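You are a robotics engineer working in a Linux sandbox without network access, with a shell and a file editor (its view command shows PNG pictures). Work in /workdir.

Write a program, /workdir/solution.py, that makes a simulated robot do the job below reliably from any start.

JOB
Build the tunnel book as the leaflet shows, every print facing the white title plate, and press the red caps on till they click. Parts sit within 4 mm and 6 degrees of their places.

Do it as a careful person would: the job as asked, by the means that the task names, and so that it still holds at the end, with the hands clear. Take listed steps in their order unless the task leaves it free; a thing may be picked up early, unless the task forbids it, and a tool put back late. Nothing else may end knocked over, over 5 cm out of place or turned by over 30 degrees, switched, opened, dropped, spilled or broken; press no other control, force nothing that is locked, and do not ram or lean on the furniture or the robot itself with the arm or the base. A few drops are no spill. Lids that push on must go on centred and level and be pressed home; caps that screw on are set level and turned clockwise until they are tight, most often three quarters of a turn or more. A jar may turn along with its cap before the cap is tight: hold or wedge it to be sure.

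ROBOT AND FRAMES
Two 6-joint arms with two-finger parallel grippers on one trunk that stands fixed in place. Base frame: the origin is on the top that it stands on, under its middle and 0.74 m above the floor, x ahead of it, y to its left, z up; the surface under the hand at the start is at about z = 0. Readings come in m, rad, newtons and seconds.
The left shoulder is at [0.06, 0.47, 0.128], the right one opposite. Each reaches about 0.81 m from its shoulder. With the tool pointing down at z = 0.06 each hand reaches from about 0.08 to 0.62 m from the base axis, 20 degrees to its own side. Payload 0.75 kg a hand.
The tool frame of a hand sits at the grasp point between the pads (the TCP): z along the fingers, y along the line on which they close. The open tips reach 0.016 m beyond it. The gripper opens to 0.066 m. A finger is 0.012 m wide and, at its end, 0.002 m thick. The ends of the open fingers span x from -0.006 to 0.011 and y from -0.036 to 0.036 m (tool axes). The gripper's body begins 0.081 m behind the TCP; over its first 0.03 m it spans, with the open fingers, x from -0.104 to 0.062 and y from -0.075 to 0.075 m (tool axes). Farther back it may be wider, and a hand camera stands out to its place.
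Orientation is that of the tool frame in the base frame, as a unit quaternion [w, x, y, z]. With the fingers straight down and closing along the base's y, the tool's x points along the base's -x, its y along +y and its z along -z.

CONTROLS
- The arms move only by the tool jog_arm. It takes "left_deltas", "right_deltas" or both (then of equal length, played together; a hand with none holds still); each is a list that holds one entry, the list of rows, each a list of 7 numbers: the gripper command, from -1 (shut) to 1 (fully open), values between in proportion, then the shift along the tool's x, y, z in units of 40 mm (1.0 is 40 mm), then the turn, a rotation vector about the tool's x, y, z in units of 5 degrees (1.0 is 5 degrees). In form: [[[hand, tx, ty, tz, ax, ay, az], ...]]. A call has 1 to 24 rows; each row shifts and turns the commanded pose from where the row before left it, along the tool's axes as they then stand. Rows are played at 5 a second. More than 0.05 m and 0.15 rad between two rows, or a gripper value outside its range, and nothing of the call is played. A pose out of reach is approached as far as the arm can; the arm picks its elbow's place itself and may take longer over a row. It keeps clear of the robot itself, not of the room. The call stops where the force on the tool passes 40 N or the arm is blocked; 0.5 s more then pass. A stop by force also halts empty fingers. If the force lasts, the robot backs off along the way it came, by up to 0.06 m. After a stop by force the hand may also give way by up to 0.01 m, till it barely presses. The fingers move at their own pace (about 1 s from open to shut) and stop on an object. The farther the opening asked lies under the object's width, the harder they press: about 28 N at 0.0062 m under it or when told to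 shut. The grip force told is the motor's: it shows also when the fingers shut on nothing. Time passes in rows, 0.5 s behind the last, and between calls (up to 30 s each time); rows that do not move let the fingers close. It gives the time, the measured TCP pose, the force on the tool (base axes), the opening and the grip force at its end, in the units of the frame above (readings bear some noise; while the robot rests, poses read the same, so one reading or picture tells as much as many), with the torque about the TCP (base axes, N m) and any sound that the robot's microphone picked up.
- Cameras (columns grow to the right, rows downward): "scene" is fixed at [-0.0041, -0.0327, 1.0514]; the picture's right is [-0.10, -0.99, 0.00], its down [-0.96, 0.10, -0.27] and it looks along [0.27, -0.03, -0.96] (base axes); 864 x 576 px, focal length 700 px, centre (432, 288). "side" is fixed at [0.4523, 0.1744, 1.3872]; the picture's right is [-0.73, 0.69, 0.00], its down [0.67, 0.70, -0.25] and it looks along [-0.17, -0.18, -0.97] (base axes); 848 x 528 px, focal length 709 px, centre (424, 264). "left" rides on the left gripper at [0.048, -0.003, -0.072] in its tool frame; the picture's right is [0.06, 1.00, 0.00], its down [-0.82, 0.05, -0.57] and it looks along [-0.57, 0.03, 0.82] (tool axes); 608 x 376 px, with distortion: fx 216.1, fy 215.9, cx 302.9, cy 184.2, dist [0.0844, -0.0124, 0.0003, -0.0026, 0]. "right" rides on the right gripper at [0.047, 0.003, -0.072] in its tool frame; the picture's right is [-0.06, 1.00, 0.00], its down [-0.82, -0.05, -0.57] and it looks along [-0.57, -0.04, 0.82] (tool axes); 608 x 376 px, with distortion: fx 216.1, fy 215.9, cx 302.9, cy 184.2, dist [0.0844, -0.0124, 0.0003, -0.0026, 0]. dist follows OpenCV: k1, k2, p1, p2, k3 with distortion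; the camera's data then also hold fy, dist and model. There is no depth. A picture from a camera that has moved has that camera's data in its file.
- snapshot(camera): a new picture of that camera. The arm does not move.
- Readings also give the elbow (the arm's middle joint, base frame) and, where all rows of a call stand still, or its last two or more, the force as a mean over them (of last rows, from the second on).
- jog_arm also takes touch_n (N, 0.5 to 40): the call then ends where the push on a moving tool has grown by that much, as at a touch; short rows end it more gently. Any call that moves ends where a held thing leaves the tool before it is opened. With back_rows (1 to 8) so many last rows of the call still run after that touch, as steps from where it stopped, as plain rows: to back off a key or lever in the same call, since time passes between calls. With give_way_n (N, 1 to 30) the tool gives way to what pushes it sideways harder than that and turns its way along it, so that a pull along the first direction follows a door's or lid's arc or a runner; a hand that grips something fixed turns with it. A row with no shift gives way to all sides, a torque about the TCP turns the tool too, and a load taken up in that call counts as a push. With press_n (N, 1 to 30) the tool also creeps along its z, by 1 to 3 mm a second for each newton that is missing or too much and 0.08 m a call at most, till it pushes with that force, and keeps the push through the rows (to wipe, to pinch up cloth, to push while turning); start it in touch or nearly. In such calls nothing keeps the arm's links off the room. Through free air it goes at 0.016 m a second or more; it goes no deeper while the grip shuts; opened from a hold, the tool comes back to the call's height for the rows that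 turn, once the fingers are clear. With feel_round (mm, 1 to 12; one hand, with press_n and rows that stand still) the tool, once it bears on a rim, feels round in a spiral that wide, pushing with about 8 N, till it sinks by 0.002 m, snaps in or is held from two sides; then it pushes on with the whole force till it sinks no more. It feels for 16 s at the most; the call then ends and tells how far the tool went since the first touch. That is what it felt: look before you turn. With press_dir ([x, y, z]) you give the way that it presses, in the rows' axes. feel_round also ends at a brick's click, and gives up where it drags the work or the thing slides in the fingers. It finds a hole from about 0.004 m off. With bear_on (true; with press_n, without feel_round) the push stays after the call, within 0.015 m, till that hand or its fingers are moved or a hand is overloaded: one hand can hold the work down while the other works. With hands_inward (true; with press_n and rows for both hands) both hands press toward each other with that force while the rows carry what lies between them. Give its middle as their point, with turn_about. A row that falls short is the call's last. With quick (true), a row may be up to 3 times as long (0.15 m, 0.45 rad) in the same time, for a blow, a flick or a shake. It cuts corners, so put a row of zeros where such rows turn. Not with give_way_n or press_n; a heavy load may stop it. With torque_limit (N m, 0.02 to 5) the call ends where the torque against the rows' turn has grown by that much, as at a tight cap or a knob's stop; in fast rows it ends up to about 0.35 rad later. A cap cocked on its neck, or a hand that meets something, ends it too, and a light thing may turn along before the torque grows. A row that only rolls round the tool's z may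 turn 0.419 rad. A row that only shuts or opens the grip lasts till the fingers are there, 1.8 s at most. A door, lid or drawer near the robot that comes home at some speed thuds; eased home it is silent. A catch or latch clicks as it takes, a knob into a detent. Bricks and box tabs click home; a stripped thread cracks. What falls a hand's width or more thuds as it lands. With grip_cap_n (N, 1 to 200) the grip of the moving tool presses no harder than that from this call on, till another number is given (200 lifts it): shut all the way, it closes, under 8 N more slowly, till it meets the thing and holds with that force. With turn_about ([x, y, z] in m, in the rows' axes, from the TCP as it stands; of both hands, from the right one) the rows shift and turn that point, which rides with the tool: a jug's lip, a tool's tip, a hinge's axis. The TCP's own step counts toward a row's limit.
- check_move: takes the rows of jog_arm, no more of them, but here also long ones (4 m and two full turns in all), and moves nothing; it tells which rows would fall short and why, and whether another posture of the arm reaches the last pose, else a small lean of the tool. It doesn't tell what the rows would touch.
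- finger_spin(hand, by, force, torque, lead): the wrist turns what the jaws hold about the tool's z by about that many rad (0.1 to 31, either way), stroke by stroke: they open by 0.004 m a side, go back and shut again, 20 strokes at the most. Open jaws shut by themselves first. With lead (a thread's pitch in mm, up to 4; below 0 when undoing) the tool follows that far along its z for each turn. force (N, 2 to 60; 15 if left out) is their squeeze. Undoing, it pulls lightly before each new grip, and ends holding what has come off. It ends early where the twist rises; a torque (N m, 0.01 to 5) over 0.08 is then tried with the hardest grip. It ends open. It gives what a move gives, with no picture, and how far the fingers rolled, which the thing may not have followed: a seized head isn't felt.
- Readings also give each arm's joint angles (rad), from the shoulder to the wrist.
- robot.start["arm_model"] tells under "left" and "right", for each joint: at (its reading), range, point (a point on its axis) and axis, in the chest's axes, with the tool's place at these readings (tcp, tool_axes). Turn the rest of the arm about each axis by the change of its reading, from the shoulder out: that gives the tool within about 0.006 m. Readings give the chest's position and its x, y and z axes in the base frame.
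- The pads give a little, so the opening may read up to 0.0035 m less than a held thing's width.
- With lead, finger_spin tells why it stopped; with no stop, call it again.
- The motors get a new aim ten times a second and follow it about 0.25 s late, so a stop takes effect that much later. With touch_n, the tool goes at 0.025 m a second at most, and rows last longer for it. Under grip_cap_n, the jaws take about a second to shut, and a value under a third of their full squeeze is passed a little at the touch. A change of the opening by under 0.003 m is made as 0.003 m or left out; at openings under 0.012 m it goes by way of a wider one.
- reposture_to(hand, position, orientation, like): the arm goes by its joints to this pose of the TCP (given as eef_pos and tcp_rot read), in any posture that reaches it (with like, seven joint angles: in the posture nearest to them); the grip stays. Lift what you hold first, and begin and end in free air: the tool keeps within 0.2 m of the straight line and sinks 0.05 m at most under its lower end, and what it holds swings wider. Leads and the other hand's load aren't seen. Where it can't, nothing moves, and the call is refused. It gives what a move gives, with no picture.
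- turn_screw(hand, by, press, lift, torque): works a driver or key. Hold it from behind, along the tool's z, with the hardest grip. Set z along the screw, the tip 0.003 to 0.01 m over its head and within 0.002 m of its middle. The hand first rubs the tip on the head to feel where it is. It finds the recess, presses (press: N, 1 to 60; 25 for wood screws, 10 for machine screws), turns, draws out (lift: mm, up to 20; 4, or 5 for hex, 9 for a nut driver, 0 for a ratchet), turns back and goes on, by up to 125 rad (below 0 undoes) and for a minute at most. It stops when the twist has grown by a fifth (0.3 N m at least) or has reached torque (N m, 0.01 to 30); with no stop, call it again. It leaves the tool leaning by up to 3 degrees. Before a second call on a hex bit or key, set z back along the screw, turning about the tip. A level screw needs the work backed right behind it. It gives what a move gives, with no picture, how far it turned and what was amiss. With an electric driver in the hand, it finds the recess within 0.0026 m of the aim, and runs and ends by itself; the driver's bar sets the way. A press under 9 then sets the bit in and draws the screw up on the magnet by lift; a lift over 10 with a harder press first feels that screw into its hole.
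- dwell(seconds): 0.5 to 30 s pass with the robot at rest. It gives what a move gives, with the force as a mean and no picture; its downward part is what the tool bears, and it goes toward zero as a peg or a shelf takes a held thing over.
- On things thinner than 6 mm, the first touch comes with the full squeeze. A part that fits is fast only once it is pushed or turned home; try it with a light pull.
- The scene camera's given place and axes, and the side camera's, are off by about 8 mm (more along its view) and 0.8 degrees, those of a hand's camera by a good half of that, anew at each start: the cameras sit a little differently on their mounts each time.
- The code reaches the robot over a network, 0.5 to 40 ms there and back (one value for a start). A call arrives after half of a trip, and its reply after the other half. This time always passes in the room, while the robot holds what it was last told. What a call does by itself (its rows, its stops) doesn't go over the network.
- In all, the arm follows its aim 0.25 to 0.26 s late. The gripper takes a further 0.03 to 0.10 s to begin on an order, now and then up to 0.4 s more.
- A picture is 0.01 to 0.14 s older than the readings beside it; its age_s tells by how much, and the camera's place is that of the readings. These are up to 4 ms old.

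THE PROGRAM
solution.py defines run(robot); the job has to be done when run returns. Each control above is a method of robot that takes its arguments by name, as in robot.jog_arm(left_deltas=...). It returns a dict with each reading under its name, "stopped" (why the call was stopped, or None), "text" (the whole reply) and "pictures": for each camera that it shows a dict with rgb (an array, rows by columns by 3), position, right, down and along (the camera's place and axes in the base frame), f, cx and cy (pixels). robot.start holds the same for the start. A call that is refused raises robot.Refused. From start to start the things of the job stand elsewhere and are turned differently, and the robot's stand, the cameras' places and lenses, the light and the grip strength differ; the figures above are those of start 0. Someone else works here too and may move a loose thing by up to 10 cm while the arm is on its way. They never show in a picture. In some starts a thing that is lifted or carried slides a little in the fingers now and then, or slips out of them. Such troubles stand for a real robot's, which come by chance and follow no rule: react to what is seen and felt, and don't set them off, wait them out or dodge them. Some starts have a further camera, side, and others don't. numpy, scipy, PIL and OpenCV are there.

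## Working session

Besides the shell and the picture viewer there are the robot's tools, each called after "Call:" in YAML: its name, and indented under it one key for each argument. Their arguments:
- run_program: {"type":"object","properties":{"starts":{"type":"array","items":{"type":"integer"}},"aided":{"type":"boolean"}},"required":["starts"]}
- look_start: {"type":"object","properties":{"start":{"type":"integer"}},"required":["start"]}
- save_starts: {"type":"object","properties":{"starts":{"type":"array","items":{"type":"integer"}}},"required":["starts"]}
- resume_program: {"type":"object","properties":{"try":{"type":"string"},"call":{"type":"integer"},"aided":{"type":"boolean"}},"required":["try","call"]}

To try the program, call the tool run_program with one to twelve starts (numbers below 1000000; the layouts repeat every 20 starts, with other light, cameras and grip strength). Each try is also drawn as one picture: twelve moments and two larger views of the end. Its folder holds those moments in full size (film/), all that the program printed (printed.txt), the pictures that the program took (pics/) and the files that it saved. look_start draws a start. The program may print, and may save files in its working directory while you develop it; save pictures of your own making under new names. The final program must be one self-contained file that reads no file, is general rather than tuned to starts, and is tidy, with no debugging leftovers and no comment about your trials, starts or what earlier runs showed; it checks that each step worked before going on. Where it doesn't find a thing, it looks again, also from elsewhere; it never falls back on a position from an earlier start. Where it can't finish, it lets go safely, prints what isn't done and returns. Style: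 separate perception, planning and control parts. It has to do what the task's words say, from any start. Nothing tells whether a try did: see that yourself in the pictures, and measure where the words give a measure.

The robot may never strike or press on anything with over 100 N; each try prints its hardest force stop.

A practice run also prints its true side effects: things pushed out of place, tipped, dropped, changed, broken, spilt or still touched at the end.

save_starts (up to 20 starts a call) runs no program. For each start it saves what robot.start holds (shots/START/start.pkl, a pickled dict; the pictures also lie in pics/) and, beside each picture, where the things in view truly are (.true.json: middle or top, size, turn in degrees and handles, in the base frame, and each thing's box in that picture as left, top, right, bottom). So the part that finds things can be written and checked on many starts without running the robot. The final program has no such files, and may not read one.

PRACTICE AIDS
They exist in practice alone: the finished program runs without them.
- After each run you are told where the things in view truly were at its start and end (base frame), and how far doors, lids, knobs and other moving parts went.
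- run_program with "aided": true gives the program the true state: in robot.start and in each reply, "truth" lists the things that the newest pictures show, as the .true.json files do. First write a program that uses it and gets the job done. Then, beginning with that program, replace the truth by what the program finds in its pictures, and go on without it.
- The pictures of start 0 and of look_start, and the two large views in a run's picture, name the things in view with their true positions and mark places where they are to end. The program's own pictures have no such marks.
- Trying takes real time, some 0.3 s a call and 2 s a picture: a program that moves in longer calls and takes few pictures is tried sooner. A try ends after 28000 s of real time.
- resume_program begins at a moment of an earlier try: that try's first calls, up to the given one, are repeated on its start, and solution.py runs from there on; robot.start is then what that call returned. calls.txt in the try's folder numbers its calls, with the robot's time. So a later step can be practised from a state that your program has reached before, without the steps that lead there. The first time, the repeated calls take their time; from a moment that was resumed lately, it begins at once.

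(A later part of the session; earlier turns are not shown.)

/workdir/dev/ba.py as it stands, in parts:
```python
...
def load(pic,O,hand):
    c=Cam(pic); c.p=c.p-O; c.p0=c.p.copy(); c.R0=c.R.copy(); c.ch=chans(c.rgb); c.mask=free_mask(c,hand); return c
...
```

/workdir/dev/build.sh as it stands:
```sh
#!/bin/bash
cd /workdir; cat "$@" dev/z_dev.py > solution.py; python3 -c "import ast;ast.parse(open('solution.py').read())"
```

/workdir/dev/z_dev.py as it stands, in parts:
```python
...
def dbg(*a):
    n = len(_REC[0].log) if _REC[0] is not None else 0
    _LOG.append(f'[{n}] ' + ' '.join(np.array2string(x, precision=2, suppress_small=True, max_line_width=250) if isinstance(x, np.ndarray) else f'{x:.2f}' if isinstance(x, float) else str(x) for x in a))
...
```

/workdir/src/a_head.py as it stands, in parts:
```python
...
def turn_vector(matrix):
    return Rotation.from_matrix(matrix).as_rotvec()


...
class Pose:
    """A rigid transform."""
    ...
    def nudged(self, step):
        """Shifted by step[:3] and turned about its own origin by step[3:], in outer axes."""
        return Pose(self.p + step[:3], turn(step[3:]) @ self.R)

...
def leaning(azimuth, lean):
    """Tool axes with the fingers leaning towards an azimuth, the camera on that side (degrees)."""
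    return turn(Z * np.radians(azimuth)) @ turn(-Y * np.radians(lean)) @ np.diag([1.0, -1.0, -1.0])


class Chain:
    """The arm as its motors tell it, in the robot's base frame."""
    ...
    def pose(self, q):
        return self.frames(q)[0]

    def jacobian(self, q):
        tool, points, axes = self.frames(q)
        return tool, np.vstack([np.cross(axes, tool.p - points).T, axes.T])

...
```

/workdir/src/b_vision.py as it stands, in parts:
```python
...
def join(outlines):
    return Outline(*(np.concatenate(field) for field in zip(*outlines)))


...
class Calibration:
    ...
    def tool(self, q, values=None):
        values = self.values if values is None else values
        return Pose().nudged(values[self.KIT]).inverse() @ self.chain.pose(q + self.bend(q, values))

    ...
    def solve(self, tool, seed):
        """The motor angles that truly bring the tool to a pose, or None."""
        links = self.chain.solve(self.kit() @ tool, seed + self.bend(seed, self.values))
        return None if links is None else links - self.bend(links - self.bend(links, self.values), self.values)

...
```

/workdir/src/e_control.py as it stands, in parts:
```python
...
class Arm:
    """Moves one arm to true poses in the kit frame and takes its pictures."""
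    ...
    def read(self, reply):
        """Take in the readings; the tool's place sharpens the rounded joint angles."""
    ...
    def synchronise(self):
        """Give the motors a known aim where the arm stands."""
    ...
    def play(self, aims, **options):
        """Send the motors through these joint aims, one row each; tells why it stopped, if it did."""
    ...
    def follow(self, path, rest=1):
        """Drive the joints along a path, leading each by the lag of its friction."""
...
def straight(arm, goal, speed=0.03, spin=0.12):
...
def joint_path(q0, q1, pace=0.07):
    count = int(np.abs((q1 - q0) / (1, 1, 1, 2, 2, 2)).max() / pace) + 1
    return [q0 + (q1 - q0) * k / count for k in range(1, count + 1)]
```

```bash
cd /workdir; cat > dev/t_ramp.py <<'EOF'
import pickle, numpy as np, sys
exec(open('/workdir/src/a_head.py').read())
np.set_printoptions(precision=2, suppress=True, linewidth=200, sign=' ', floatmode='fixed')
d=pickle.load(open('/workdir/runs/006_start4/log.pkl','rb'))
ch=Chain(d['start'],'left')
qp=None
for i in range(45,107):
    c=d['log'][i]; o=c['out']
    q=np.array(o['left_joint angles'])[[0,1,3,4,5,6]]
    t,J=ch.jacobian(q)
    tau=J.T@np.r_[o['left_ft_force'],o['left_torque']]
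    if qp is not None: print(i, ' '.join('%4d'%round(v) for v in (q-qp)*1e3), tau)
    qp=q
EOF
python3 dev/t_ramp.py
```

```text
46    0    0    0    0    2    0 [-0.06 -2.44 -2.30  0.39 -0.88  0.01]
47    2    0    4    2    0    0 [-0.29 -2.07 -2.70  0.33 -1.13 -0.04]
48    0    0    3    5    0    0 [-0.01 -2.45 -2.67  0.38 -0.82 -0.06]
49    0    0    5    2    0   -3 [-0.10 -2.53 -3.31  0.50 -1.01 -0.04]
50    0    4    2   -4    5    3 [ 0.53  0.08  2.44 -0.25  1.42 -0.00]
51    0    0    0    4    0    0 [ 0.76 -0.96  0.19  0.11  0.47 -0.04]
52    0    0    0    0    0   -1 [-0.58 -2.00 -2.49  0.23 -0.85 -0.01]
53    0    0    0    1    0    0 [-0.55 -2.12 -2.52  0.25 -0.65 -0.01]
54    2    0    0    0    0    0 [-0.46 -1.60 -1.67  0.18 -0.36 -0.01]
55    0    1    0    4    2    0 [ 0.34 -1.28  0.18 -0.01  0.42 -0.04]
56    0    0    0    0    0    0 [-0.31 -1.32 -0.78 -0.07 -0.03 -0.10]
57    0    0    4    0    0    0 [-0.72 -2.60 -2.93  0.22 -0.80 -0.09]
58    2    4    0   -4    2    7 [-0.27 -0.73  1.08 -0.22  0.71  0.01]
59    1    0    0    0    0    0 [ 0.34 -0.85 -0.04  0.14  0.08 -0.00]
60    0    2    0    2    1    0 [ 0.40 -1.22  0.29 -0.05  0.45 -0.08]
61    0    0    0    2    0    0 [ 0.14 -2.16 -3.03  0.50 -1.15 -0.04]
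62    2    0    0    0    0    0 [-0.42 -2.74 -3.29  0.44 -1.04 -0.03]
63    0    0    3    5    0    0 [-0.07 -1.64 -1.46  0.17 -0.47 -0.04]
64    0    0    0    0    0    0 [-0.43 -2.27 -2.88  0.33 -1.07 -0.03]
65    0    0    5    0    0    0 [-0.63 -2.32 -2.73  0.18 -0.75 -0.11]
66    4    0    2   -3   -1    5 [-0.12 -1.24  0.05  0.01  0.23  0.01]
67    3    1    0   -2    0    5 [ 0.02 -0.53  1.13 -0.11  0.79  0.03]
68    0    0    0    2    5    0 [ 0.64 -0.29  1.30 -0.12  0.78 -0.03]
69    0    0    0    1    0    0 [ 0.68 -0.98  0.27  0.06  0.60 -0.05]
70    0    0    0    0    0    0 [-0.04 -1.18  0.06 -0.07  0.47 -0.02]
71    0    0    0    0    0    0 [-0.34 -2.35 -2.68  0.34 -0.76 -0.01]
72    0    0    0    4    0    0 [ 0.16 -1.96 -1.37  0.17 -0.39 -0.07]
73    0    0    0    0    0    0 [-0.05 -2.25 -1.97  0.29 -0.48 -0.05]
74    2    0    5    2    0    0 [-0.77 -2.50 -2.94  0.25 -0.88 -0.05]
75    2    0    0    1    0    2 [-0.31 -0.97 -0.60 -0.11 -0.25 -0.08]
76   -2   -1    0  -17   -7    3 [-0.14  3.13  1.32 -0.26 -0.27  0.02]
77   -4   -2    0    5    0  -10 [-0.71  1.97 -0.44 -0.19 -0.88  0.00]
78    0   -2    0   -7   -4    5 [-0.71  2.31  0.03 -0.17 -0.65  0.01]
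79    0    0    0    0    0    0 [ 0.25  2.69  1.78 -0.21  0.31 -0.02]
80   -1    0    0    4    0   -7 [ 0.05  2.57  1.99 -0.44  0.52 -0.02]
81   -4    0    0    0    0    0 [ 0.30  3.10  1.69 -0.35 -0.05 -0.06]
82    0    0    0    0    0   -2 [ 0.62  3.72  2.94 -0.47  0.53 -0.03]
83   -2    0   -1   -4   -1   -1 [ 0.11  3.41  2.97 -0.39  0.88  0.08]
84    0    0    0   -2    0    0 [ 0.55  3.43  3.01 -0.28  0.85  0.08]
85    0    0   -4    0    0    0 [ 0.41  3.29  2.97 -0.33  0.77  0.04]
86   -1    0   -3    0    0    0 [ 0.01  2.95  1.63 -0.38  0.21 -0.03]
87    0    0    0    0    0    0 [-0.32  2.47  1.09 -0.43  0.02 -0.05]
88    0    0    0    0    0    0 [ 0.33  2.69  1.51 -0.23  0.31 -0.02]
89   -2   -2    0   -3   -4   -4 [-0.05  3.46  2.13 -0.32  0.38  0.07]
90    0    0    0    0   -2   -2 [ 0.02  2.71  1.76 -0.22  0.31  0.07]
91   -2    0   -4    0    0   -1 [ 0.11  2.90  1.46 -0.32  0.01 -0.04]
92   -2    0    0    0    0    1 [ 0.07  3.51  2.66 -0.47  0.39 -0.01]
93    0   -3    0    5   -8  -12 [-0.27  1.67 -1.30  0.03 -1.21 -0.02]
94   -1   -2    0    2    0    0 [ 0.11  2.03 -0.56  0.04 -1.04 -0.03]
95    0    0    0    0    0    0 [-0.38  2.86  1.04 -0.36 -0.53 -0.02]
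96   -2    0    0    0    0    0 [ 0.14  3.01  1.28 -0.23 -0.43  0.01]
97    0   -2    0   -7   -6    5 [-0.88  1.22 -1.36  0.03 -1.16  0.04]
98    0   -1    0   -2    0    0 [ 0.14  2.90  2.00 -0.27  0.27  0.03]
99    0    0    0    0    0    2 [-0.22  3.63  3.28 -0.58  0.60  0.04]
100    0    0    0   -7    0    0 [-0.01  4.00  3.16 -0.49  0.54  0.05]
101    0    0   -2    0    0    0 [ 0.69  3.42  3.15 -0.34  0.73  0.01]
102    0    0   -1    4    0   -3 [ 0.01  2.88  1.15 -0.32 -0.18 -0.05]
103   -2    0    0    0    0   -2 [ 0.36  3.49  3.10 -0.47  0.63  0.00]
104   -3    0   -6   -2    4    0 [-0.15  3.71  2.49 -0.41  0.31  0.03]
105    0    0   -1   -3    0    0 [-0.03  3.91  3.37 -0.52  0.69  0.02]
106    0    0    0    0   -4    0 [-0.09  2.06  0.63 -0.26 -0.10 -0.10]
```

```bash
cd /workdir; cat > dev/x2.py <<'EOF'

def run(robot):
    try: dbg('read', len(open('/workdir/runs/006_start4/cal.pkl','rb').read()))
    except Exception as e: dbg('read failed', e)
    L, R = Arm(robot, 'left'), Arm(robot, 'right')
    R.synchronise(); R.follow(straight(R, Pose((0.27, -0.33, 0.25), R.tool.R)))
    L.synchronise()
    q = L.calibration.solve(Pose((0.32, 0.06, 0.25), leaning(-90, 35)), np.array([0.9, 0.2, 1.2, 0.3, 1.0, 2.4]))
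    L.follow(joint_path(L.q, q), 2)
    def show(tag, q1):
        t, J = L.chain.jacobian(L.q)
        o = robot.log[-1]['out']
        tau = J.T @ np.r_[o['left_ft_force'], o['left_torque']]
        dbg(tag, ' '.join('%5.1f' % v for v in (L.q - q1) * 1e3), '|', ' '.join('%5.1f' % v for v in (L.q - L.aim) * 1e3), '|', ' '.join('%5.2f' % v for v in tau))
    for k in range(6):
        q1 = L.q.copy(); L.play([L.aim]); show('A', q1)
    for j, step in ((0, 1e-3), (5, 1e-3), (2, -1e-3), (1, -1e-3)):
        e = np.eye(6)[j]
        L.follow([L.q + e * step * 20])
        for k in range(16):
            q1 = L.q.copy(); L.play([L.aim + e * step]); show('B%d' % j, q1)
    for k in range(16):
        q1 = L.q.copy(); L.play([L.aim + 0.004 * np.array([1, 1, 1, 1, 1, 1]) * (1 if k < 8 else -1)]); show('C', q1)
    for k in range(12):
        q1 = L.q.copy(); L.play([L.aim + 0.001] * 5); show('D', q1)
EOF
dev/build.sh src/a_head.py src/b_vision.py src/e_control.py dev/x2.py
```

```text
(no output)
```

Call:
run_program:
  starts: [4]
  aided: true

```text
start 4: the program ran to its end; ended at 95 s after 106 calls; force stops 0; side effects: none; picture: runs/007_start4/film.png
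truly, at the start (base frame, m): black scene card middle [0.275, 0.25, 0.071], turned -90.0 degrees; green scene card middle [0.395, 0.25, 0.071], turned -90.0 degrees; teal scene card middle [0.195, 0.25, 0.071], turned -90.0 degrees; blue scene card middle [0.315, 0.25, 0.071], turned -90.0 degrees; purple scene card middle [0.235, 0.25, 0.071], turned -90.0 degrees; orange scene card middle [0.355, 0.25, 0.071], turned -90.0 degrees; pillar middle [0.205, -0.13, 0.08], turned 90.0 degrees; pillar middle [0.265, -0.13, 0.08], turned 90.0 degrees; pillar middle [0.325, -0.13, 0.08], turned 90.0 degrees; pillar middle [0.385, -0.13, 0.08], turned 90.0 degrees; top rail middle [0.285, -0.252, 0.023], turned -90.0 degrees; top rail middle [0.376, -0.359, 0.023], turned 41.0 degrees; red end cap middle [0.168, -0.22, 0.027], turned -122.0 degrees; red end cap middle [0.109, -0.206, 0.009], turned 86.0 degrees; red end cap middle [0.405, 0.063, 0.027], turned 143.0 degrees; red end cap middle [0.453, 0.021, 0.027], turned -5.0 degrees
truly, at the end (base frame, m): black scene card middle [0.275, 0.25, 0.071], turned -90.0 degrees; green scene card middle [0.395, 0.25, 0.071], turned -90.0 degrees; teal scene card middle [0.195, 0.25, 0.071], turned -90.0 degrees; blue scene card middle [0.315, 0.25, 0.071], turned -90.0 degrees; purple scene card middle [0.235, 0.25, 0.071], turned -90.0 degrees; orange scene card middle [0.355, 0.25, 0.071], turned -90.0 degrees; pillar middle [0.205, -0.13, 0.08], turned 90.0 degrees; pillar middle [0.265, -0.13, 0.08], turned 90.0 degrees; pillar middle [0.325, -0.13, 0.08], turned 90.0 degrees; pillar middle [0.385, -0.13, 0.08], turned 90.0 degrees; top rail middle [0.285, -0.252, 0.023], turned -90.0 degrees; top rail middle [0.376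, -0.359, 0.023], turned 41.0 degrees; red end cap middle [0.168, -0.22, 0.027], turned -122.0 degrees; red end cap middle [0.109, -0.206, 0.009], turned 86.0 degrees; red end cap middle [0.405, 0.063, 0.027], turned 143.0 degrees; red end cap middle [0.453, 0.021, 0.027], turned -5.0 degrees
```

```bash
cd /workdir; cat runs/007_start4/dbg.txt | cut -d']' -f2
```

```text
 read 837
 A   0.0   0.0   0.0   0.0   0.0   0.0 |   1.8  38.3  -3.1  -4.0   7.0   2.8 | -1.59 -0.21 -3.99  0.20 -2.74 -0.01
 A   0.0   0.0   0.0   0.0   0.0   0.0 |   1.8  38.3  -3.1  -4.0   7.0   2.8 | -0.91  0.19 -3.79  0.42 -2.68  0.03
 A   0.0   0.0   0.0   0.0   0.0   0.0 |   1.8  38.3  -3.1  -4.0   7.0   2.8 | -0.72 -0.14 -3.98  0.51 -2.70  0.02
 A   0.0   0.0   0.0   0.0   0.0   0.0 |   1.8  38.3  -3.1  -4.0   7.0   2.8 | -0.80  0.26 -3.62  0.39 -2.61 -0.02
 A   0.0   0.0   0.0   0.0   0.0   0.0 |   1.8  38.3  -3.1  -4.0   7.0   2.8 | -1.39  0.14 -3.88  0.23 -2.76 -0.03
 A   0.0   0.0   0.0   0.0   0.0   0.0 |   1.8  38.3  -3.1  -4.0   7.0   2.8 | -1.08  0.03 -3.77  0.34 -2.65  0.02
 B0   0.0   0.0   0.0   0.0   0.0   0.0 |  -2.8  28.3  -1.2  -0.6   1.7  -3.0 | -1.29 -0.85 -4.13  0.26 -2.50 -0.01
 B0   2.6  -0.3   6.7  -0.4  -3.2   2.0 |  -1.2  28.0   5.5  -1.0  -1.5  -1.0 | -1.48 -0.88 -4.53  0.30 -2.74 -0.02
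 B0  -0.1   0.2   0.0  -0.0  -0.1  -0.0 |  -2.3  28.2   5.5  -1.0  -1.6  -1.0 | -0.80 -1.28 -4.73  0.50 -2.67 -0.06
 B0   0.0   0.0   0.0   0.0   0.0   0.0 |  -3.3  28.2   5.5  -1.0  -1.6  -1.0 | -1.32 -0.69 -4.29  0.32 -2.67 -0.02
 B0   0.0   0.0   0.0   0.0   0.0   0.0 |  -4.3  28.2   5.5  -1.0  -1.6  -1.0 | -1.36 -1.04 -4.51  0.33 -2.65 -0.02
 B0   2.5   0.2   0.6   0.4  -1.6   2.0 |  -2.9  28.4   6.1  -0.6  -3.1   1.0 | -1.03 -0.80 -4.24  0.40 -2.54 -0.02
 B0   0.0   0.0   0.0   0.0   0.0   0.0 |  -3.9  28.4   6.1  -0.6  -3.1   1.0 | -1.33 -0.54 -3.97  0.27 -2.48  0.00
 B0  -0.2   0.0   0.2   3.9   0.1  -7.0 |  -5.1  28.4   6.2   3.3  -3.1  -6.0 | -0.91 -0.28 -3.97  0.32 -2.83 -0.01
 B0   0.1  -0.1   0.1   0.0   0.1   0.0 |  -6.0  28.3   6.3   3.3  -3.0  -6.0 | -1.59 -0.35 -4.34  0.19 -3.06 -0.01
 B0   1.8  -0.1   1.5  -0.2   0.4   0.0 |  -5.2  28.2   7.8   3.1  -2.5  -6.0 | -1.40 -0.80 -4.53  0.24 -2.77 -0.05
 B0   0.0   0.0   0.0   0.0   0.0   0.0 |  -6.2  28.2   7.8   3.1  -2.5  -6.0 | -1.56 -0.75 -4.59  0.22 -2.87 -0.03
 B0   0.0   0.0   0.0   0.0   0.0   0.0 |  -7.2  28.2   7.8   3.1  -2.5  -6.0 | -1.56 -0.96 -4.47  0.25 -2.66 -0.01
 B0   4.2  -0.1  -0.0   0.1  -2.0   1.0 |  -3.9  28.2   7.8   3.2  -4.5  -5.0 | -1.07 -0.43 -3.61  0.35 -2.28  0.00
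 B0  -0.0  -0.1  -0.1   0.0  -0.0   0.0 |  -4.9  28.1   7.7   3.2  -4.5  -5.0 | -1.62 -0.69 -4.16  0.26 -2.57  0.00
 B0   0.0   0.0   0.0   0.0   0.0   0.0 |  -5.9  28.1   7.7   3.2  -4.5  -5.0 | -1.70 -0.38 -3.52  0.12 -2.27  0.01
 B0   2.9  -0.0   0.6  -4.1   0.4   6.0 |  -4.0  28.1   8.3  -0.9  -4.1   1.0 | -0.66  1.17 -0.51 -0.13 -1.02 -0.00
 B5   0.8   0.2   0.2  -1.4  -0.1   4.0 |  -0.7  28.3  -3.0  -5.4   6.1  -0.0 | -0.70 -0.05 -2.09  0.20 -1.37  0.04
 B5   0.0   0.0   0.0   0.0   0.0   0.0 |  -0.7  28.3  -3.0  -5.4   6.1  -1.0 | -0.88 -0.13 -2.06  0.13 -1.30  0.01
 B5   0.2   0.1  -0.0   0.1  -0.0   0.0 |  -0.5  28.4  -3.1  -5.3   6.0  -2.0 | -1.17 -0.76 -4.22  0.39 -2.56 -0.00
 B5  -0.3  -0.3   4.3   0.0  -2.4  -0.0 |  -0.8  28.1   1.2  -5.3   3.7  -3.0 | -0.97 -1.14 -4.69  0.48 -2.72 -0.03
 B5  -0.0  -0.1   0.5  -0.1  -0.6   0.0 |  -0.9  27.9   1.8  -5.4   3.1  -4.0 | -0.98  0.23 -2.08  0.04 -1.59  0.02
 B5   0.0   0.0   0.0   0.0   0.0   0.0 |  -0.9  27.9   1.8  -5.4   3.1  -5.0 | -0.81  0.08 -2.33  0.17 -1.67  0.04
 B5   0.3  -0.0  -0.1  -1.9  -0.0  10.0 |  -0.6  27.9   1.7  -7.3   3.1   4.0 | -0.74 -0.45 -3.76  0.46 -2.44  0.02
 B5  -0.0   0.3   2.3  -0.2  -1.2  -1.0 |  -0.6  28.2   4.0  -7.5   1.9   2.0 | -1.11 -1.06 -4.77  0.38 -2.80 -0.04
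 B5   0.0   0.0   0.0   0.0   0.0   0.0 |  -0.6  28.2   4.0  -7.5   1.9   1.0 | -0.66  1.11 -0.73 -0.18 -0.99 -0.01
 B5   0.0   0.0   0.0   0.0   0.0   0.0 |  -0.6  28.2   4.0  -7.5   1.9  -0.0 | -0.12  1.26 -0.66  0.04 -0.95 -0.03
 B5   0.0   0.0   0.0   0.0   0.0   0.0 |  -0.6  28.2   4.0  -7.5   1.9  -1.0 | -1.07  0.87 -1.16 -0.17 -1.22 -0.02
 B5   0.0   0.0   0.0   0.0   0.0   0.0 |  -0.6  28.2   4.0  -7.5   1.9  -2.0 | -0.82  0.95 -0.85 -0.15 -1.02 -0.02
 B5   0.0   0.0   0.0   0.0   0.0   0.0 |  -0.6  28.2   4.0  -7.5   1.9  -3.0 | -0.81 -0.02 -2.50  0.09 -1.62 -0.03
 B5   0.0   0.0   0.0   0.0   0.0   0.0 |  -0.6  28.2   4.0  -7.5   1.9  -4.0 | -0.90 -0.17 -2.53  0.10 -1.57 -0.02
 B5   0.3  -0.1  -0.1   3.1   0.0   7.0 |  -0.3  28.1   3.9  -4.4   1.9   2.0 | -0.37  0.68 -1.07 -0.07 -1.08 -0.07
 B5  -0.1   0.1  -0.1  -0.0  -0.1  -2.0 |  -0.4  28.2   3.9  -4.5   1.8  -1.0 | -0.25 -0.10 -2.39  0.26 -1.58 -0.03
 B2  -0.0  -0.1  -0.4   0.1  -0.2  -0.0 |  -0.5  27.9  16.5  -5.4   4.7  -3.0 | -0.44  3.06  3.51 -0.76  1.36 -0.01
 B2   0.0   0.0   0.0   0.0   0.0   0.0 |  -0.5  27.9  17.5  -5.4   4.7  -3.0 |  0.20  2.90  3.35 -0.48  1.33  0.02
 B2   0.0   0.0   0.0   0.0   0.0   0.0 |  -0.5  27.9  18.5  -5.4   4.7  -3.0 |  0.18  3.36  3.71 -0.58  1.37  0.01
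 B2  -0.0  -0.2  -5.2   0.0  -0.1  -0.0 |  -0.6  27.8  14.3  -5.4   4.6  -3.0 | -0.22  3.00  3.82 -0.70  1.48  0.04
 B2   1.1  -0.1  -4.3  -1.7  -0.9   3.0 |   0.5  27.7  11.0  -7.1   3.7  -0.0 |  0.37  3.12  4.31 -0.63  1.72 -0.01
 B2  -0.0  -0.2  -5.0  -0.2   2.8   0.0 |   0.5  27.5   7.0  -7.3   6.5  -0.0 |  0.65  2.73  3.62 -0.39  1.33  0.01
 B2   0.0   0.0   0.0   0.0   0.0   0.0 |   0.5  27.5   8.0  -7.3   6.5  -0.0 |  0.11  1.77  2.20 -0.39  0.70 -0.03
 B2   0.1  -0.1   0.1   0.0  -1.9  -1.0 |   0.6  27.3   9.1  -7.3   4.6  -1.0 |  0.11  1.56  1.12 -0.16  0.40  0.01
 B2   0.0   0.0   0.0   0.0   0.0   0.0 |   0.6  27.3  10.1  -7.3   4.6  -1.0 | -0.13  1.29  0.59 -0.15  0.13  0.01
 B2   0.0   0.0   0.0   0.0   0.0   0.0 |   0.6  27.3  11.1  -7.3   4.6  -1.0 | -0.29  2.12  1.54 -0.38  0.33 -0.03
 B2   0.0   0.0   0.0   0.0   0.0   0.0 |   0.6  27.3  12.1  -7.3   4.6  -1.0 | -0.16  2.20  1.69 -0.31  0.43  0.02
 B2  -0.5  -0.0  -2.6  -0.2   0.2  -0.0 |   0.1  27.3  10.4  -7.5   4.9  -1.0 |  0.36  3.20  4.02 -0.52  1.49  0.05
 B2   0.1  -0.3  -0.7   0.1  -0.4   1.0 |   0.1  27.0  10.7  -7.4   4.5  -0.0 | -0.20  2.81  3.54 -0.65  1.28  0.02
 B2  -0.2  -0.1   0.0  -0.1   0.0  -0.0 |  -0.1  26.9  11.7  -7.5   4.5  -0.0 |  0.35  2.85  3.59 -0.48  1.26 -0.01
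 B2   0.0   0.0   0.0   0.0   0.0   0.0 |  -0.1  26.9  12.7  -7.5   4.5  -0.0 |  0.55  3.17  4.13 -0.52  1.55  0.03
 B2   0.3   0.4  -3.4   0.0   2.3   2.0 |   0.2  27.4  10.3  -7.5   6.8   2.0 | -0.11  2.96  3.75 -0.63  1.25  0.03
 B1   0.3  -0.0  -0.1  -1.9  -0.0   0.0 |  -1.2  33.3   7.7  -2.0   1.7  -3.0 | -0.45  1.72 -0.04 -0.06 -0.87  0.06
 B1  -0.2  -0.1   0.0  -0.1   0.0  -0.0 |  -1.4  34.3   7.7  -2.1   1.8  -3.0 | -0.54  1.43 -0.90  0.02 -1.49  0.04
 B1   0.0   0.0   0.0   0.0   0.0   0.0 |  -1.4  35.3   7.7  -2.1   1.8  -3.0 | -1.17  1.47 -1.06 -0.16 -1.70  0.01
 B1  -0.0  -0.1   0.0  -0.0   5.0   2.0 |  -1.5  36.2   7.7  -2.1   6.8  -1.0 |  0.44  3.28  3.05 -0.39  0.66 -0.02
 B1   0.6  -0.3   0.0  -1.8   0.2   0.0 |  -0.9  36.9   7.7  -3.9   7.0  -1.0 |  0.24  3.04  2.82 -0.43  0.56 -0.00
 B1  -0.2   0.1  -0.2  -0.0   1.8  -0.0 |  -1.1  38.0   7.5  -4.0   8.8  -1.0 | -0.07  3.38  2.81 -0.49  0.39 -0.00
 B1  -0.2   0.1   0.1  -0.1   0.1  -0.0 |  -1.4  39.1   7.6  -4.1   8.8  -1.0 | -0.28  3.37  2.42 -0.49  0.37  0.04
 B1   0.3  -2.9   0.5  -0.0  -2.1  -0.0 |  -1.1  37.2   8.2  -4.1   6.7  -1.0 | -0.59  2.00 -0.84 -0.01 -1.24  0.04
 B1  -0.0  -0.2  -0.2   0.0  -0.0   0.0 |  -1.1  38.0   8.0  -4.0   6.7  -1.0 | -0.83  1.78 -0.63 -0.14 -1.13  0.02
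 B1  -0.1  -0.1   0.1  -0.1   0.1   0.0 |  -1.2  38.8   8.1  -4.1   6.8  -1.0 | -0.44  2.77  1.01 -0.26 -0.50  0.06
 B1  -0.3  -3.5  -0.4  -0.0  -0.1  -0.0 |  -1.5  36.3   7.7  -4.1   6.8  -1.0 | -0.41  1.66 -0.97  0.04 -1.43  0.01
 B1  -0.1  -0.1   0.1  -0.1   0.1   0.0 |  -1.6  37.2   7.8  -4.2   6.9  -1.0 | -0.39  2.76  1.47 -0.36 -0.26  0.02
 B1   0.3  -3.3   0.2   0.1  -0.2  -2.0 |  -1.3  34.9   8.0  -4.1   6.7  -3.0 | -0.17  0.99 -1.32  0.18 -1.13  0.01
 B1  -0.1  -0.4  -0.3   0.0  -2.0   0.0 |  -1.3  35.5   7.7  -4.1   4.7  -3.0 | -1.26  0.68 -2.41  0.05 -1.88  0.07
 B1  -0.4  -1.7  -0.3  -1.1   0.0  -0.0 |  -1.8  34.8   7.4  -5.2   4.7  -3.0 | -0.97  1.44 -0.67 -0.17 -1.20  0.00
 B1   0.6  -3.5   0.2   0.1  -0.0   0.0 |  -1.2  32.3   7.6  -5.0   4.7  -3.0 | -1.00  0.74 -2.53  0.16 -2.22  0.04
 C  -0.3  -1.0   5.6   7.0  -0.3  -0.0 |  -5.5  27.3   9.3  -2.0   0.4  -7.0 | -1.51 -0.59 -4.93  0.22 -3.35 -0.05
 C   5.1  -0.1  10.5   4.6  -1.7   5.0 |  -4.4  23.2  15.7  -1.4  -5.3  -6.0 | -0.71  1.44  0.20 -0.29 -0.72  0.01
 C   8.2   0.2  -0.4  -3.9   3.6  11.0 |  -0.2  19.4  11.3  -9.3  -5.7   1.0 | -0.83 -0.10 -2.31  0.20 -1.58  0.01
 C   0.0   0.2   2.0  14.0   6.9  -0.0 |  -4.2  15.7   9.3   0.7  -2.8  -3.0 |  0.17  0.21  0.01 -0.04 -0.29 -0.03
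 C   6.1   0.2   1.9   0.0   1.9   7.0 |  -2.2  11.8   7.2  -3.3  -4.9  -0.0 | -0.68 -1.26 -3.42  0.38 -1.98 -0.02
 C   1.0  -0.2   3.9   3.8  10.8   2.0 |  -5.2   7.6   7.2  -3.4   1.9  -2.0 | -0.23 -0.29  0.11 -0.21 -0.05 -0.04
 C   7.7  -0.3   1.6   0.3  -0.1   8.0 |  -1.5   3.3   4.7  -7.1  -2.2   2.0 | -1.15 -2.24 -3.07  0.14 -1.34 -0.05
 C   1.9   0.3   5.7   2.8   0.4   4.0 |  -3.6  -0.4   6.5  -8.3  -5.9   2.0 | -0.20 -1.82 -1.77  0.18 -0.76 -0.05
 C  -2.1   0.1  -0.2  -1.0   1.8  -2.0 |  -1.6   3.8  10.2  -5.3  -0.1   4.0 |  0.35  0.22  1.92 -0.14  1.17  0.06
 C  -0.0  -0.1  -0.5  -5.9   1.7  -0.0 |   2.3   7.6  13.7  -7.2   5.6   8.0 |  0.99  1.79  4.37 -0.38  2.43  0.07
 C  -8.7   0.1  -0.5   5.9  -7.5 -19.0 |  -2.3  11.7  17.2   2.7   2.1  -7.0 |  0.61  0.39  1.30 -0.08  1.04 -0.00
 C  -2.6   0.5  -6.7  -9.3  -0.0   3.0 |  -0.9  16.2  14.5  -2.6   6.1  -0.0 |  0.36  1.51  2.76 -0.41  1.37  0.01
 C  -5.7  -0.4  -1.8   0.4  -3.5  -3.0 |  -2.6  19.8  16.8   1.8   6.6   1.0 |  0.58  2.31  3.73 -0.48  1.85  0.05
 C  -2.8  -0.0  -6.5  -5.4   0.3  -4.0 |  -1.4  23.8  14.2   0.5  10.9   1.0 |  0.51  2.46  3.39 -0.36  1.54  0.06
 C  -2.2  -0.1  -1.4 -10.7 -12.1  -1.0 |   0.3  27.7  16.9  -6.2   2.7   4.0 |  0.13  2.76  2.38 -0.31  0.83  0.05
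 C  -5.1  -0.2  -4.3  -0.3  -0.2  -9.0 |  -0.8  31.4  16.6  -2.5   6.5  -1.0 |  0.02  2.50  2.62 -0.52  1.01 -0.01
 D  -0.4   0.3  -0.8   0.7  -5.6  -2.0 |  -2.2  30.8  14.8  -2.9  -0.1  -4.0 | -0.64  1.53 -1.19 -0.06 -1.31  0.00
 D   0.3   0.3  -1.1  -2.0   3.5   4.0 |  -2.9  30.1  12.7  -5.9   2.4  -1.0 | -0.00  3.07  3.38 -0.57  0.95 -0.01
 D   2.9  -0.5   0.4  -0.4   0.4  -0.0 |  -1.0  28.6  12.1  -7.4   1.8  -2.0 | -0.95  1.48 -0.17 -0.28 -0.68 -0.02
 D  -0.2   0.1  -0.1   6.9  -0.2  -0.0 |  -2.2  27.8  11.0  -1.4   0.7  -3.0 | -0.80  0.68 -1.78 -0.07 -1.65 -0.04
 D   0.1   0.1  -0.1   0.1  -0.1  -0.0 |  -3.1  26.9   9.9  -2.4  -0.4  -4.0 | -0.97  0.60 -2.19 -0.04 -1.84 -0.02
 D  -0.5  -0.2   0.4   1.8  -1.7  -0.0 |  -4.7  25.7   9.2  -1.6  -3.2  -5.0 | -1.34 -0.60 -3.60  0.14 -2.20 -0.01
 D   3.2  -0.4   0.3  -2.0   0.4   5.0 |  -2.5  24.3   8.6  -4.6  -3.7  -1.0 | -1.09 -0.30 -2.60  0.14 -1.98  0.04
 D   0.6   0.0  -0.0   0.2   0.0   0.0 |  -2.9  23.3   7.5  -5.4  -4.7  -2.0 | -1.39 -0.66 -4.19  0.28 -2.76 -0.01
 D   0.2   0.1  -0.0   0.1  -0.0   2.0 |  -3.6  22.4   6.5  -6.3  -5.7  -1.0 | -1.18 -0.14 -3.19  0.17 -2.41  0.01
 D   3.2  -0.0   0.3  -0.3   2.1   5.0 |  -1.4  21.4   5.7  -7.6  -4.6   3.0 | -1.12 -0.71 -3.56  0.25 -2.54 -0.04
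 D  -0.4   0.4  -0.5   4.0   8.5  -2.0 |  -2.8  20.7   4.3  -4.7   2.9  -0.0 | -0.52  0.71 -0.43 -0.16 -0.60 -0.03
 D   0.3  -0.4   1.9   0.1  -1.9   0.0 |  -3.6  19.4   5.2  -5.6  -0.0  -1.0 | -1.32 -0.75 -3.60  0.14 -2.14 -0.05
```

```bash
cd /workdir; cat > dev/x2.py <<'EOF'

def run(robot):
    L, R = Arm(robot, 'left'), Arm(robot, 'right')
    R.synchronise(); R.follow(straight(R, Pose((0.27, -0.33, 0.25), R.tool.R)))
    L.synchronise()
    q = L.calibration.solve(Pose((0.32, 0.06, 0.25), leaning(-90, 35)), np.array([0.9, 0.2, 1.2, 0.3, 1.0, 2.4]))
    L.follow(joint_path(L.q, q), 2)
    L.play([L.q - np.array([0, 18, 4, -3, 2, 0]) * 1e-3])
    def show(tag, q1):
        t, J = L.chain.jacobian(L.q)
        o = robot.log[-1]['out']
        tau = J.T @ np.r_[o['left_ft_force'], o['left_torque']]
        c = L.chain.pose(L.aim)
        dbg(tag, ' '.join('%5.1f' % v for v in (L.q - q1) * 1e3), '|', ' '.join('%5.2f' % v for v in tau), '|', ' '.join('%6.1f' % v for v in c.p * 1e3), '|', ' '.join('%6.1f' % v for v in Rotation.from_matrix(c.R).as_quat() * 1e3), '|', ' '.join('%6.1f' % v for v in turn_vector(c.R) * 1e3))
    for j, step, n in ((1, 2e-4, 16), (2, 2e-4, 12), (3, 8e-4, 24), (5, 8e-4, 24)):
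        for k in range(n):
            q1 = L.q.copy(); L.play([L.chain.solve(L.chain.pose(L.aim).nudged(np.eye(6)[j] * step), L.aim)]); show('B%d' % j, q1)
EOF
dev/build.sh src/a_head.py src/b_vision.py src/e_control.py dev/x2.py
```

```text
(no output)
```

Call:
run_program:
  starts: [4]
  aided: true

```text
start 4: the program ran to its end; ended at 66 s after 81 calls; force stops 0; side effects: none; picture: runs/008_start4/film.png
truly, at the start (base frame, m): black scene card middle [0.275, 0.25, 0.071], turned -90.0 degrees; green scene card middle [0.395, 0.25, 0.071], turned -90.0 degrees; teal scene card middle [0.195, 0.25, 0.071], turned -90.0 degrees; blue scene card middle [0.315, 0.25, 0.071], turned -90.0 degrees; purple scene card middle [0.235, 0.25, 0.071], turned -90.0 degrees; orange scene card middle [0.355, 0.25, 0.071], turned -90.0 degrees; pillar middle [0.205, -0.13, 0.08], turned 90.0 degrees; pillar middle [0.265, -0.13, 0.08], turned 90.0 degrees; pillar middle [0.325, -0.13, 0.08], turned 90.0 degrees; pillar middle [0.385, -0.13, 0.08], turned 90.0 degrees; top rail middle [0.285, -0.252, 0.023], turned -90.0 degrees; top rail middle [0.376, -0.359, 0.023], turned 41.0 degrees; red end cap middle [0.168, -0.22, 0.027], turned -122.0 degrees; red end cap middle [0.109, -0.206, 0.009], turned 86.0 degrees; red end cap middle [0.405, 0.063, 0.027], turned 143.0 degrees; red end cap middle [0.453, 0.021, 0.027], turned -5.0 degrees
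truly, at the end (base frame, m): black scene card middle [0.275, 0.25, 0.071], turned -90.0 degrees; green scene card middle [0.395, 0.25, 0.071], turned -90.0 degrees; teal scene card middle [0.195, 0.25, 0.071], turned -90.0 degrees; blue scene card middle [0.315, 0.25, 0.071], turned -90.0 degrees; purple scene card middle [0.235, 0.25, 0.071], turned -90.0 degrees; orange scene card middle [0.355, 0.25, 0.071], turned -90.0 degrees; pillar middle [0.205, -0.13, 0.08], turned 90.0 degrees; pillar middle [0.265, -0.13, 0.08], turned 90.0 degrees; pillar middle [0.325, -0.13, 0.08], turned 90.0 degrees; pillar middle [0.385, -0.13, 0.08], turned 90.0 degrees; top rail middle [0.285, -0.252, 0.023], turned -90.0 degrees; top rail middle [0.376, -0.359, 0.023], turned 41.0 degrees; red end cap middle [0.168, -0.22, 0.027], turned -122.0 degrees; red end cap middle [0.109, -0.206, 0.009], turned 86.0 degrees; red end cap middle [0.405, 0.063, 0.027], turned 143.0 degrees; red end cap middle [0.453, 0.021, 0.027], turned -5.0 degrees
```

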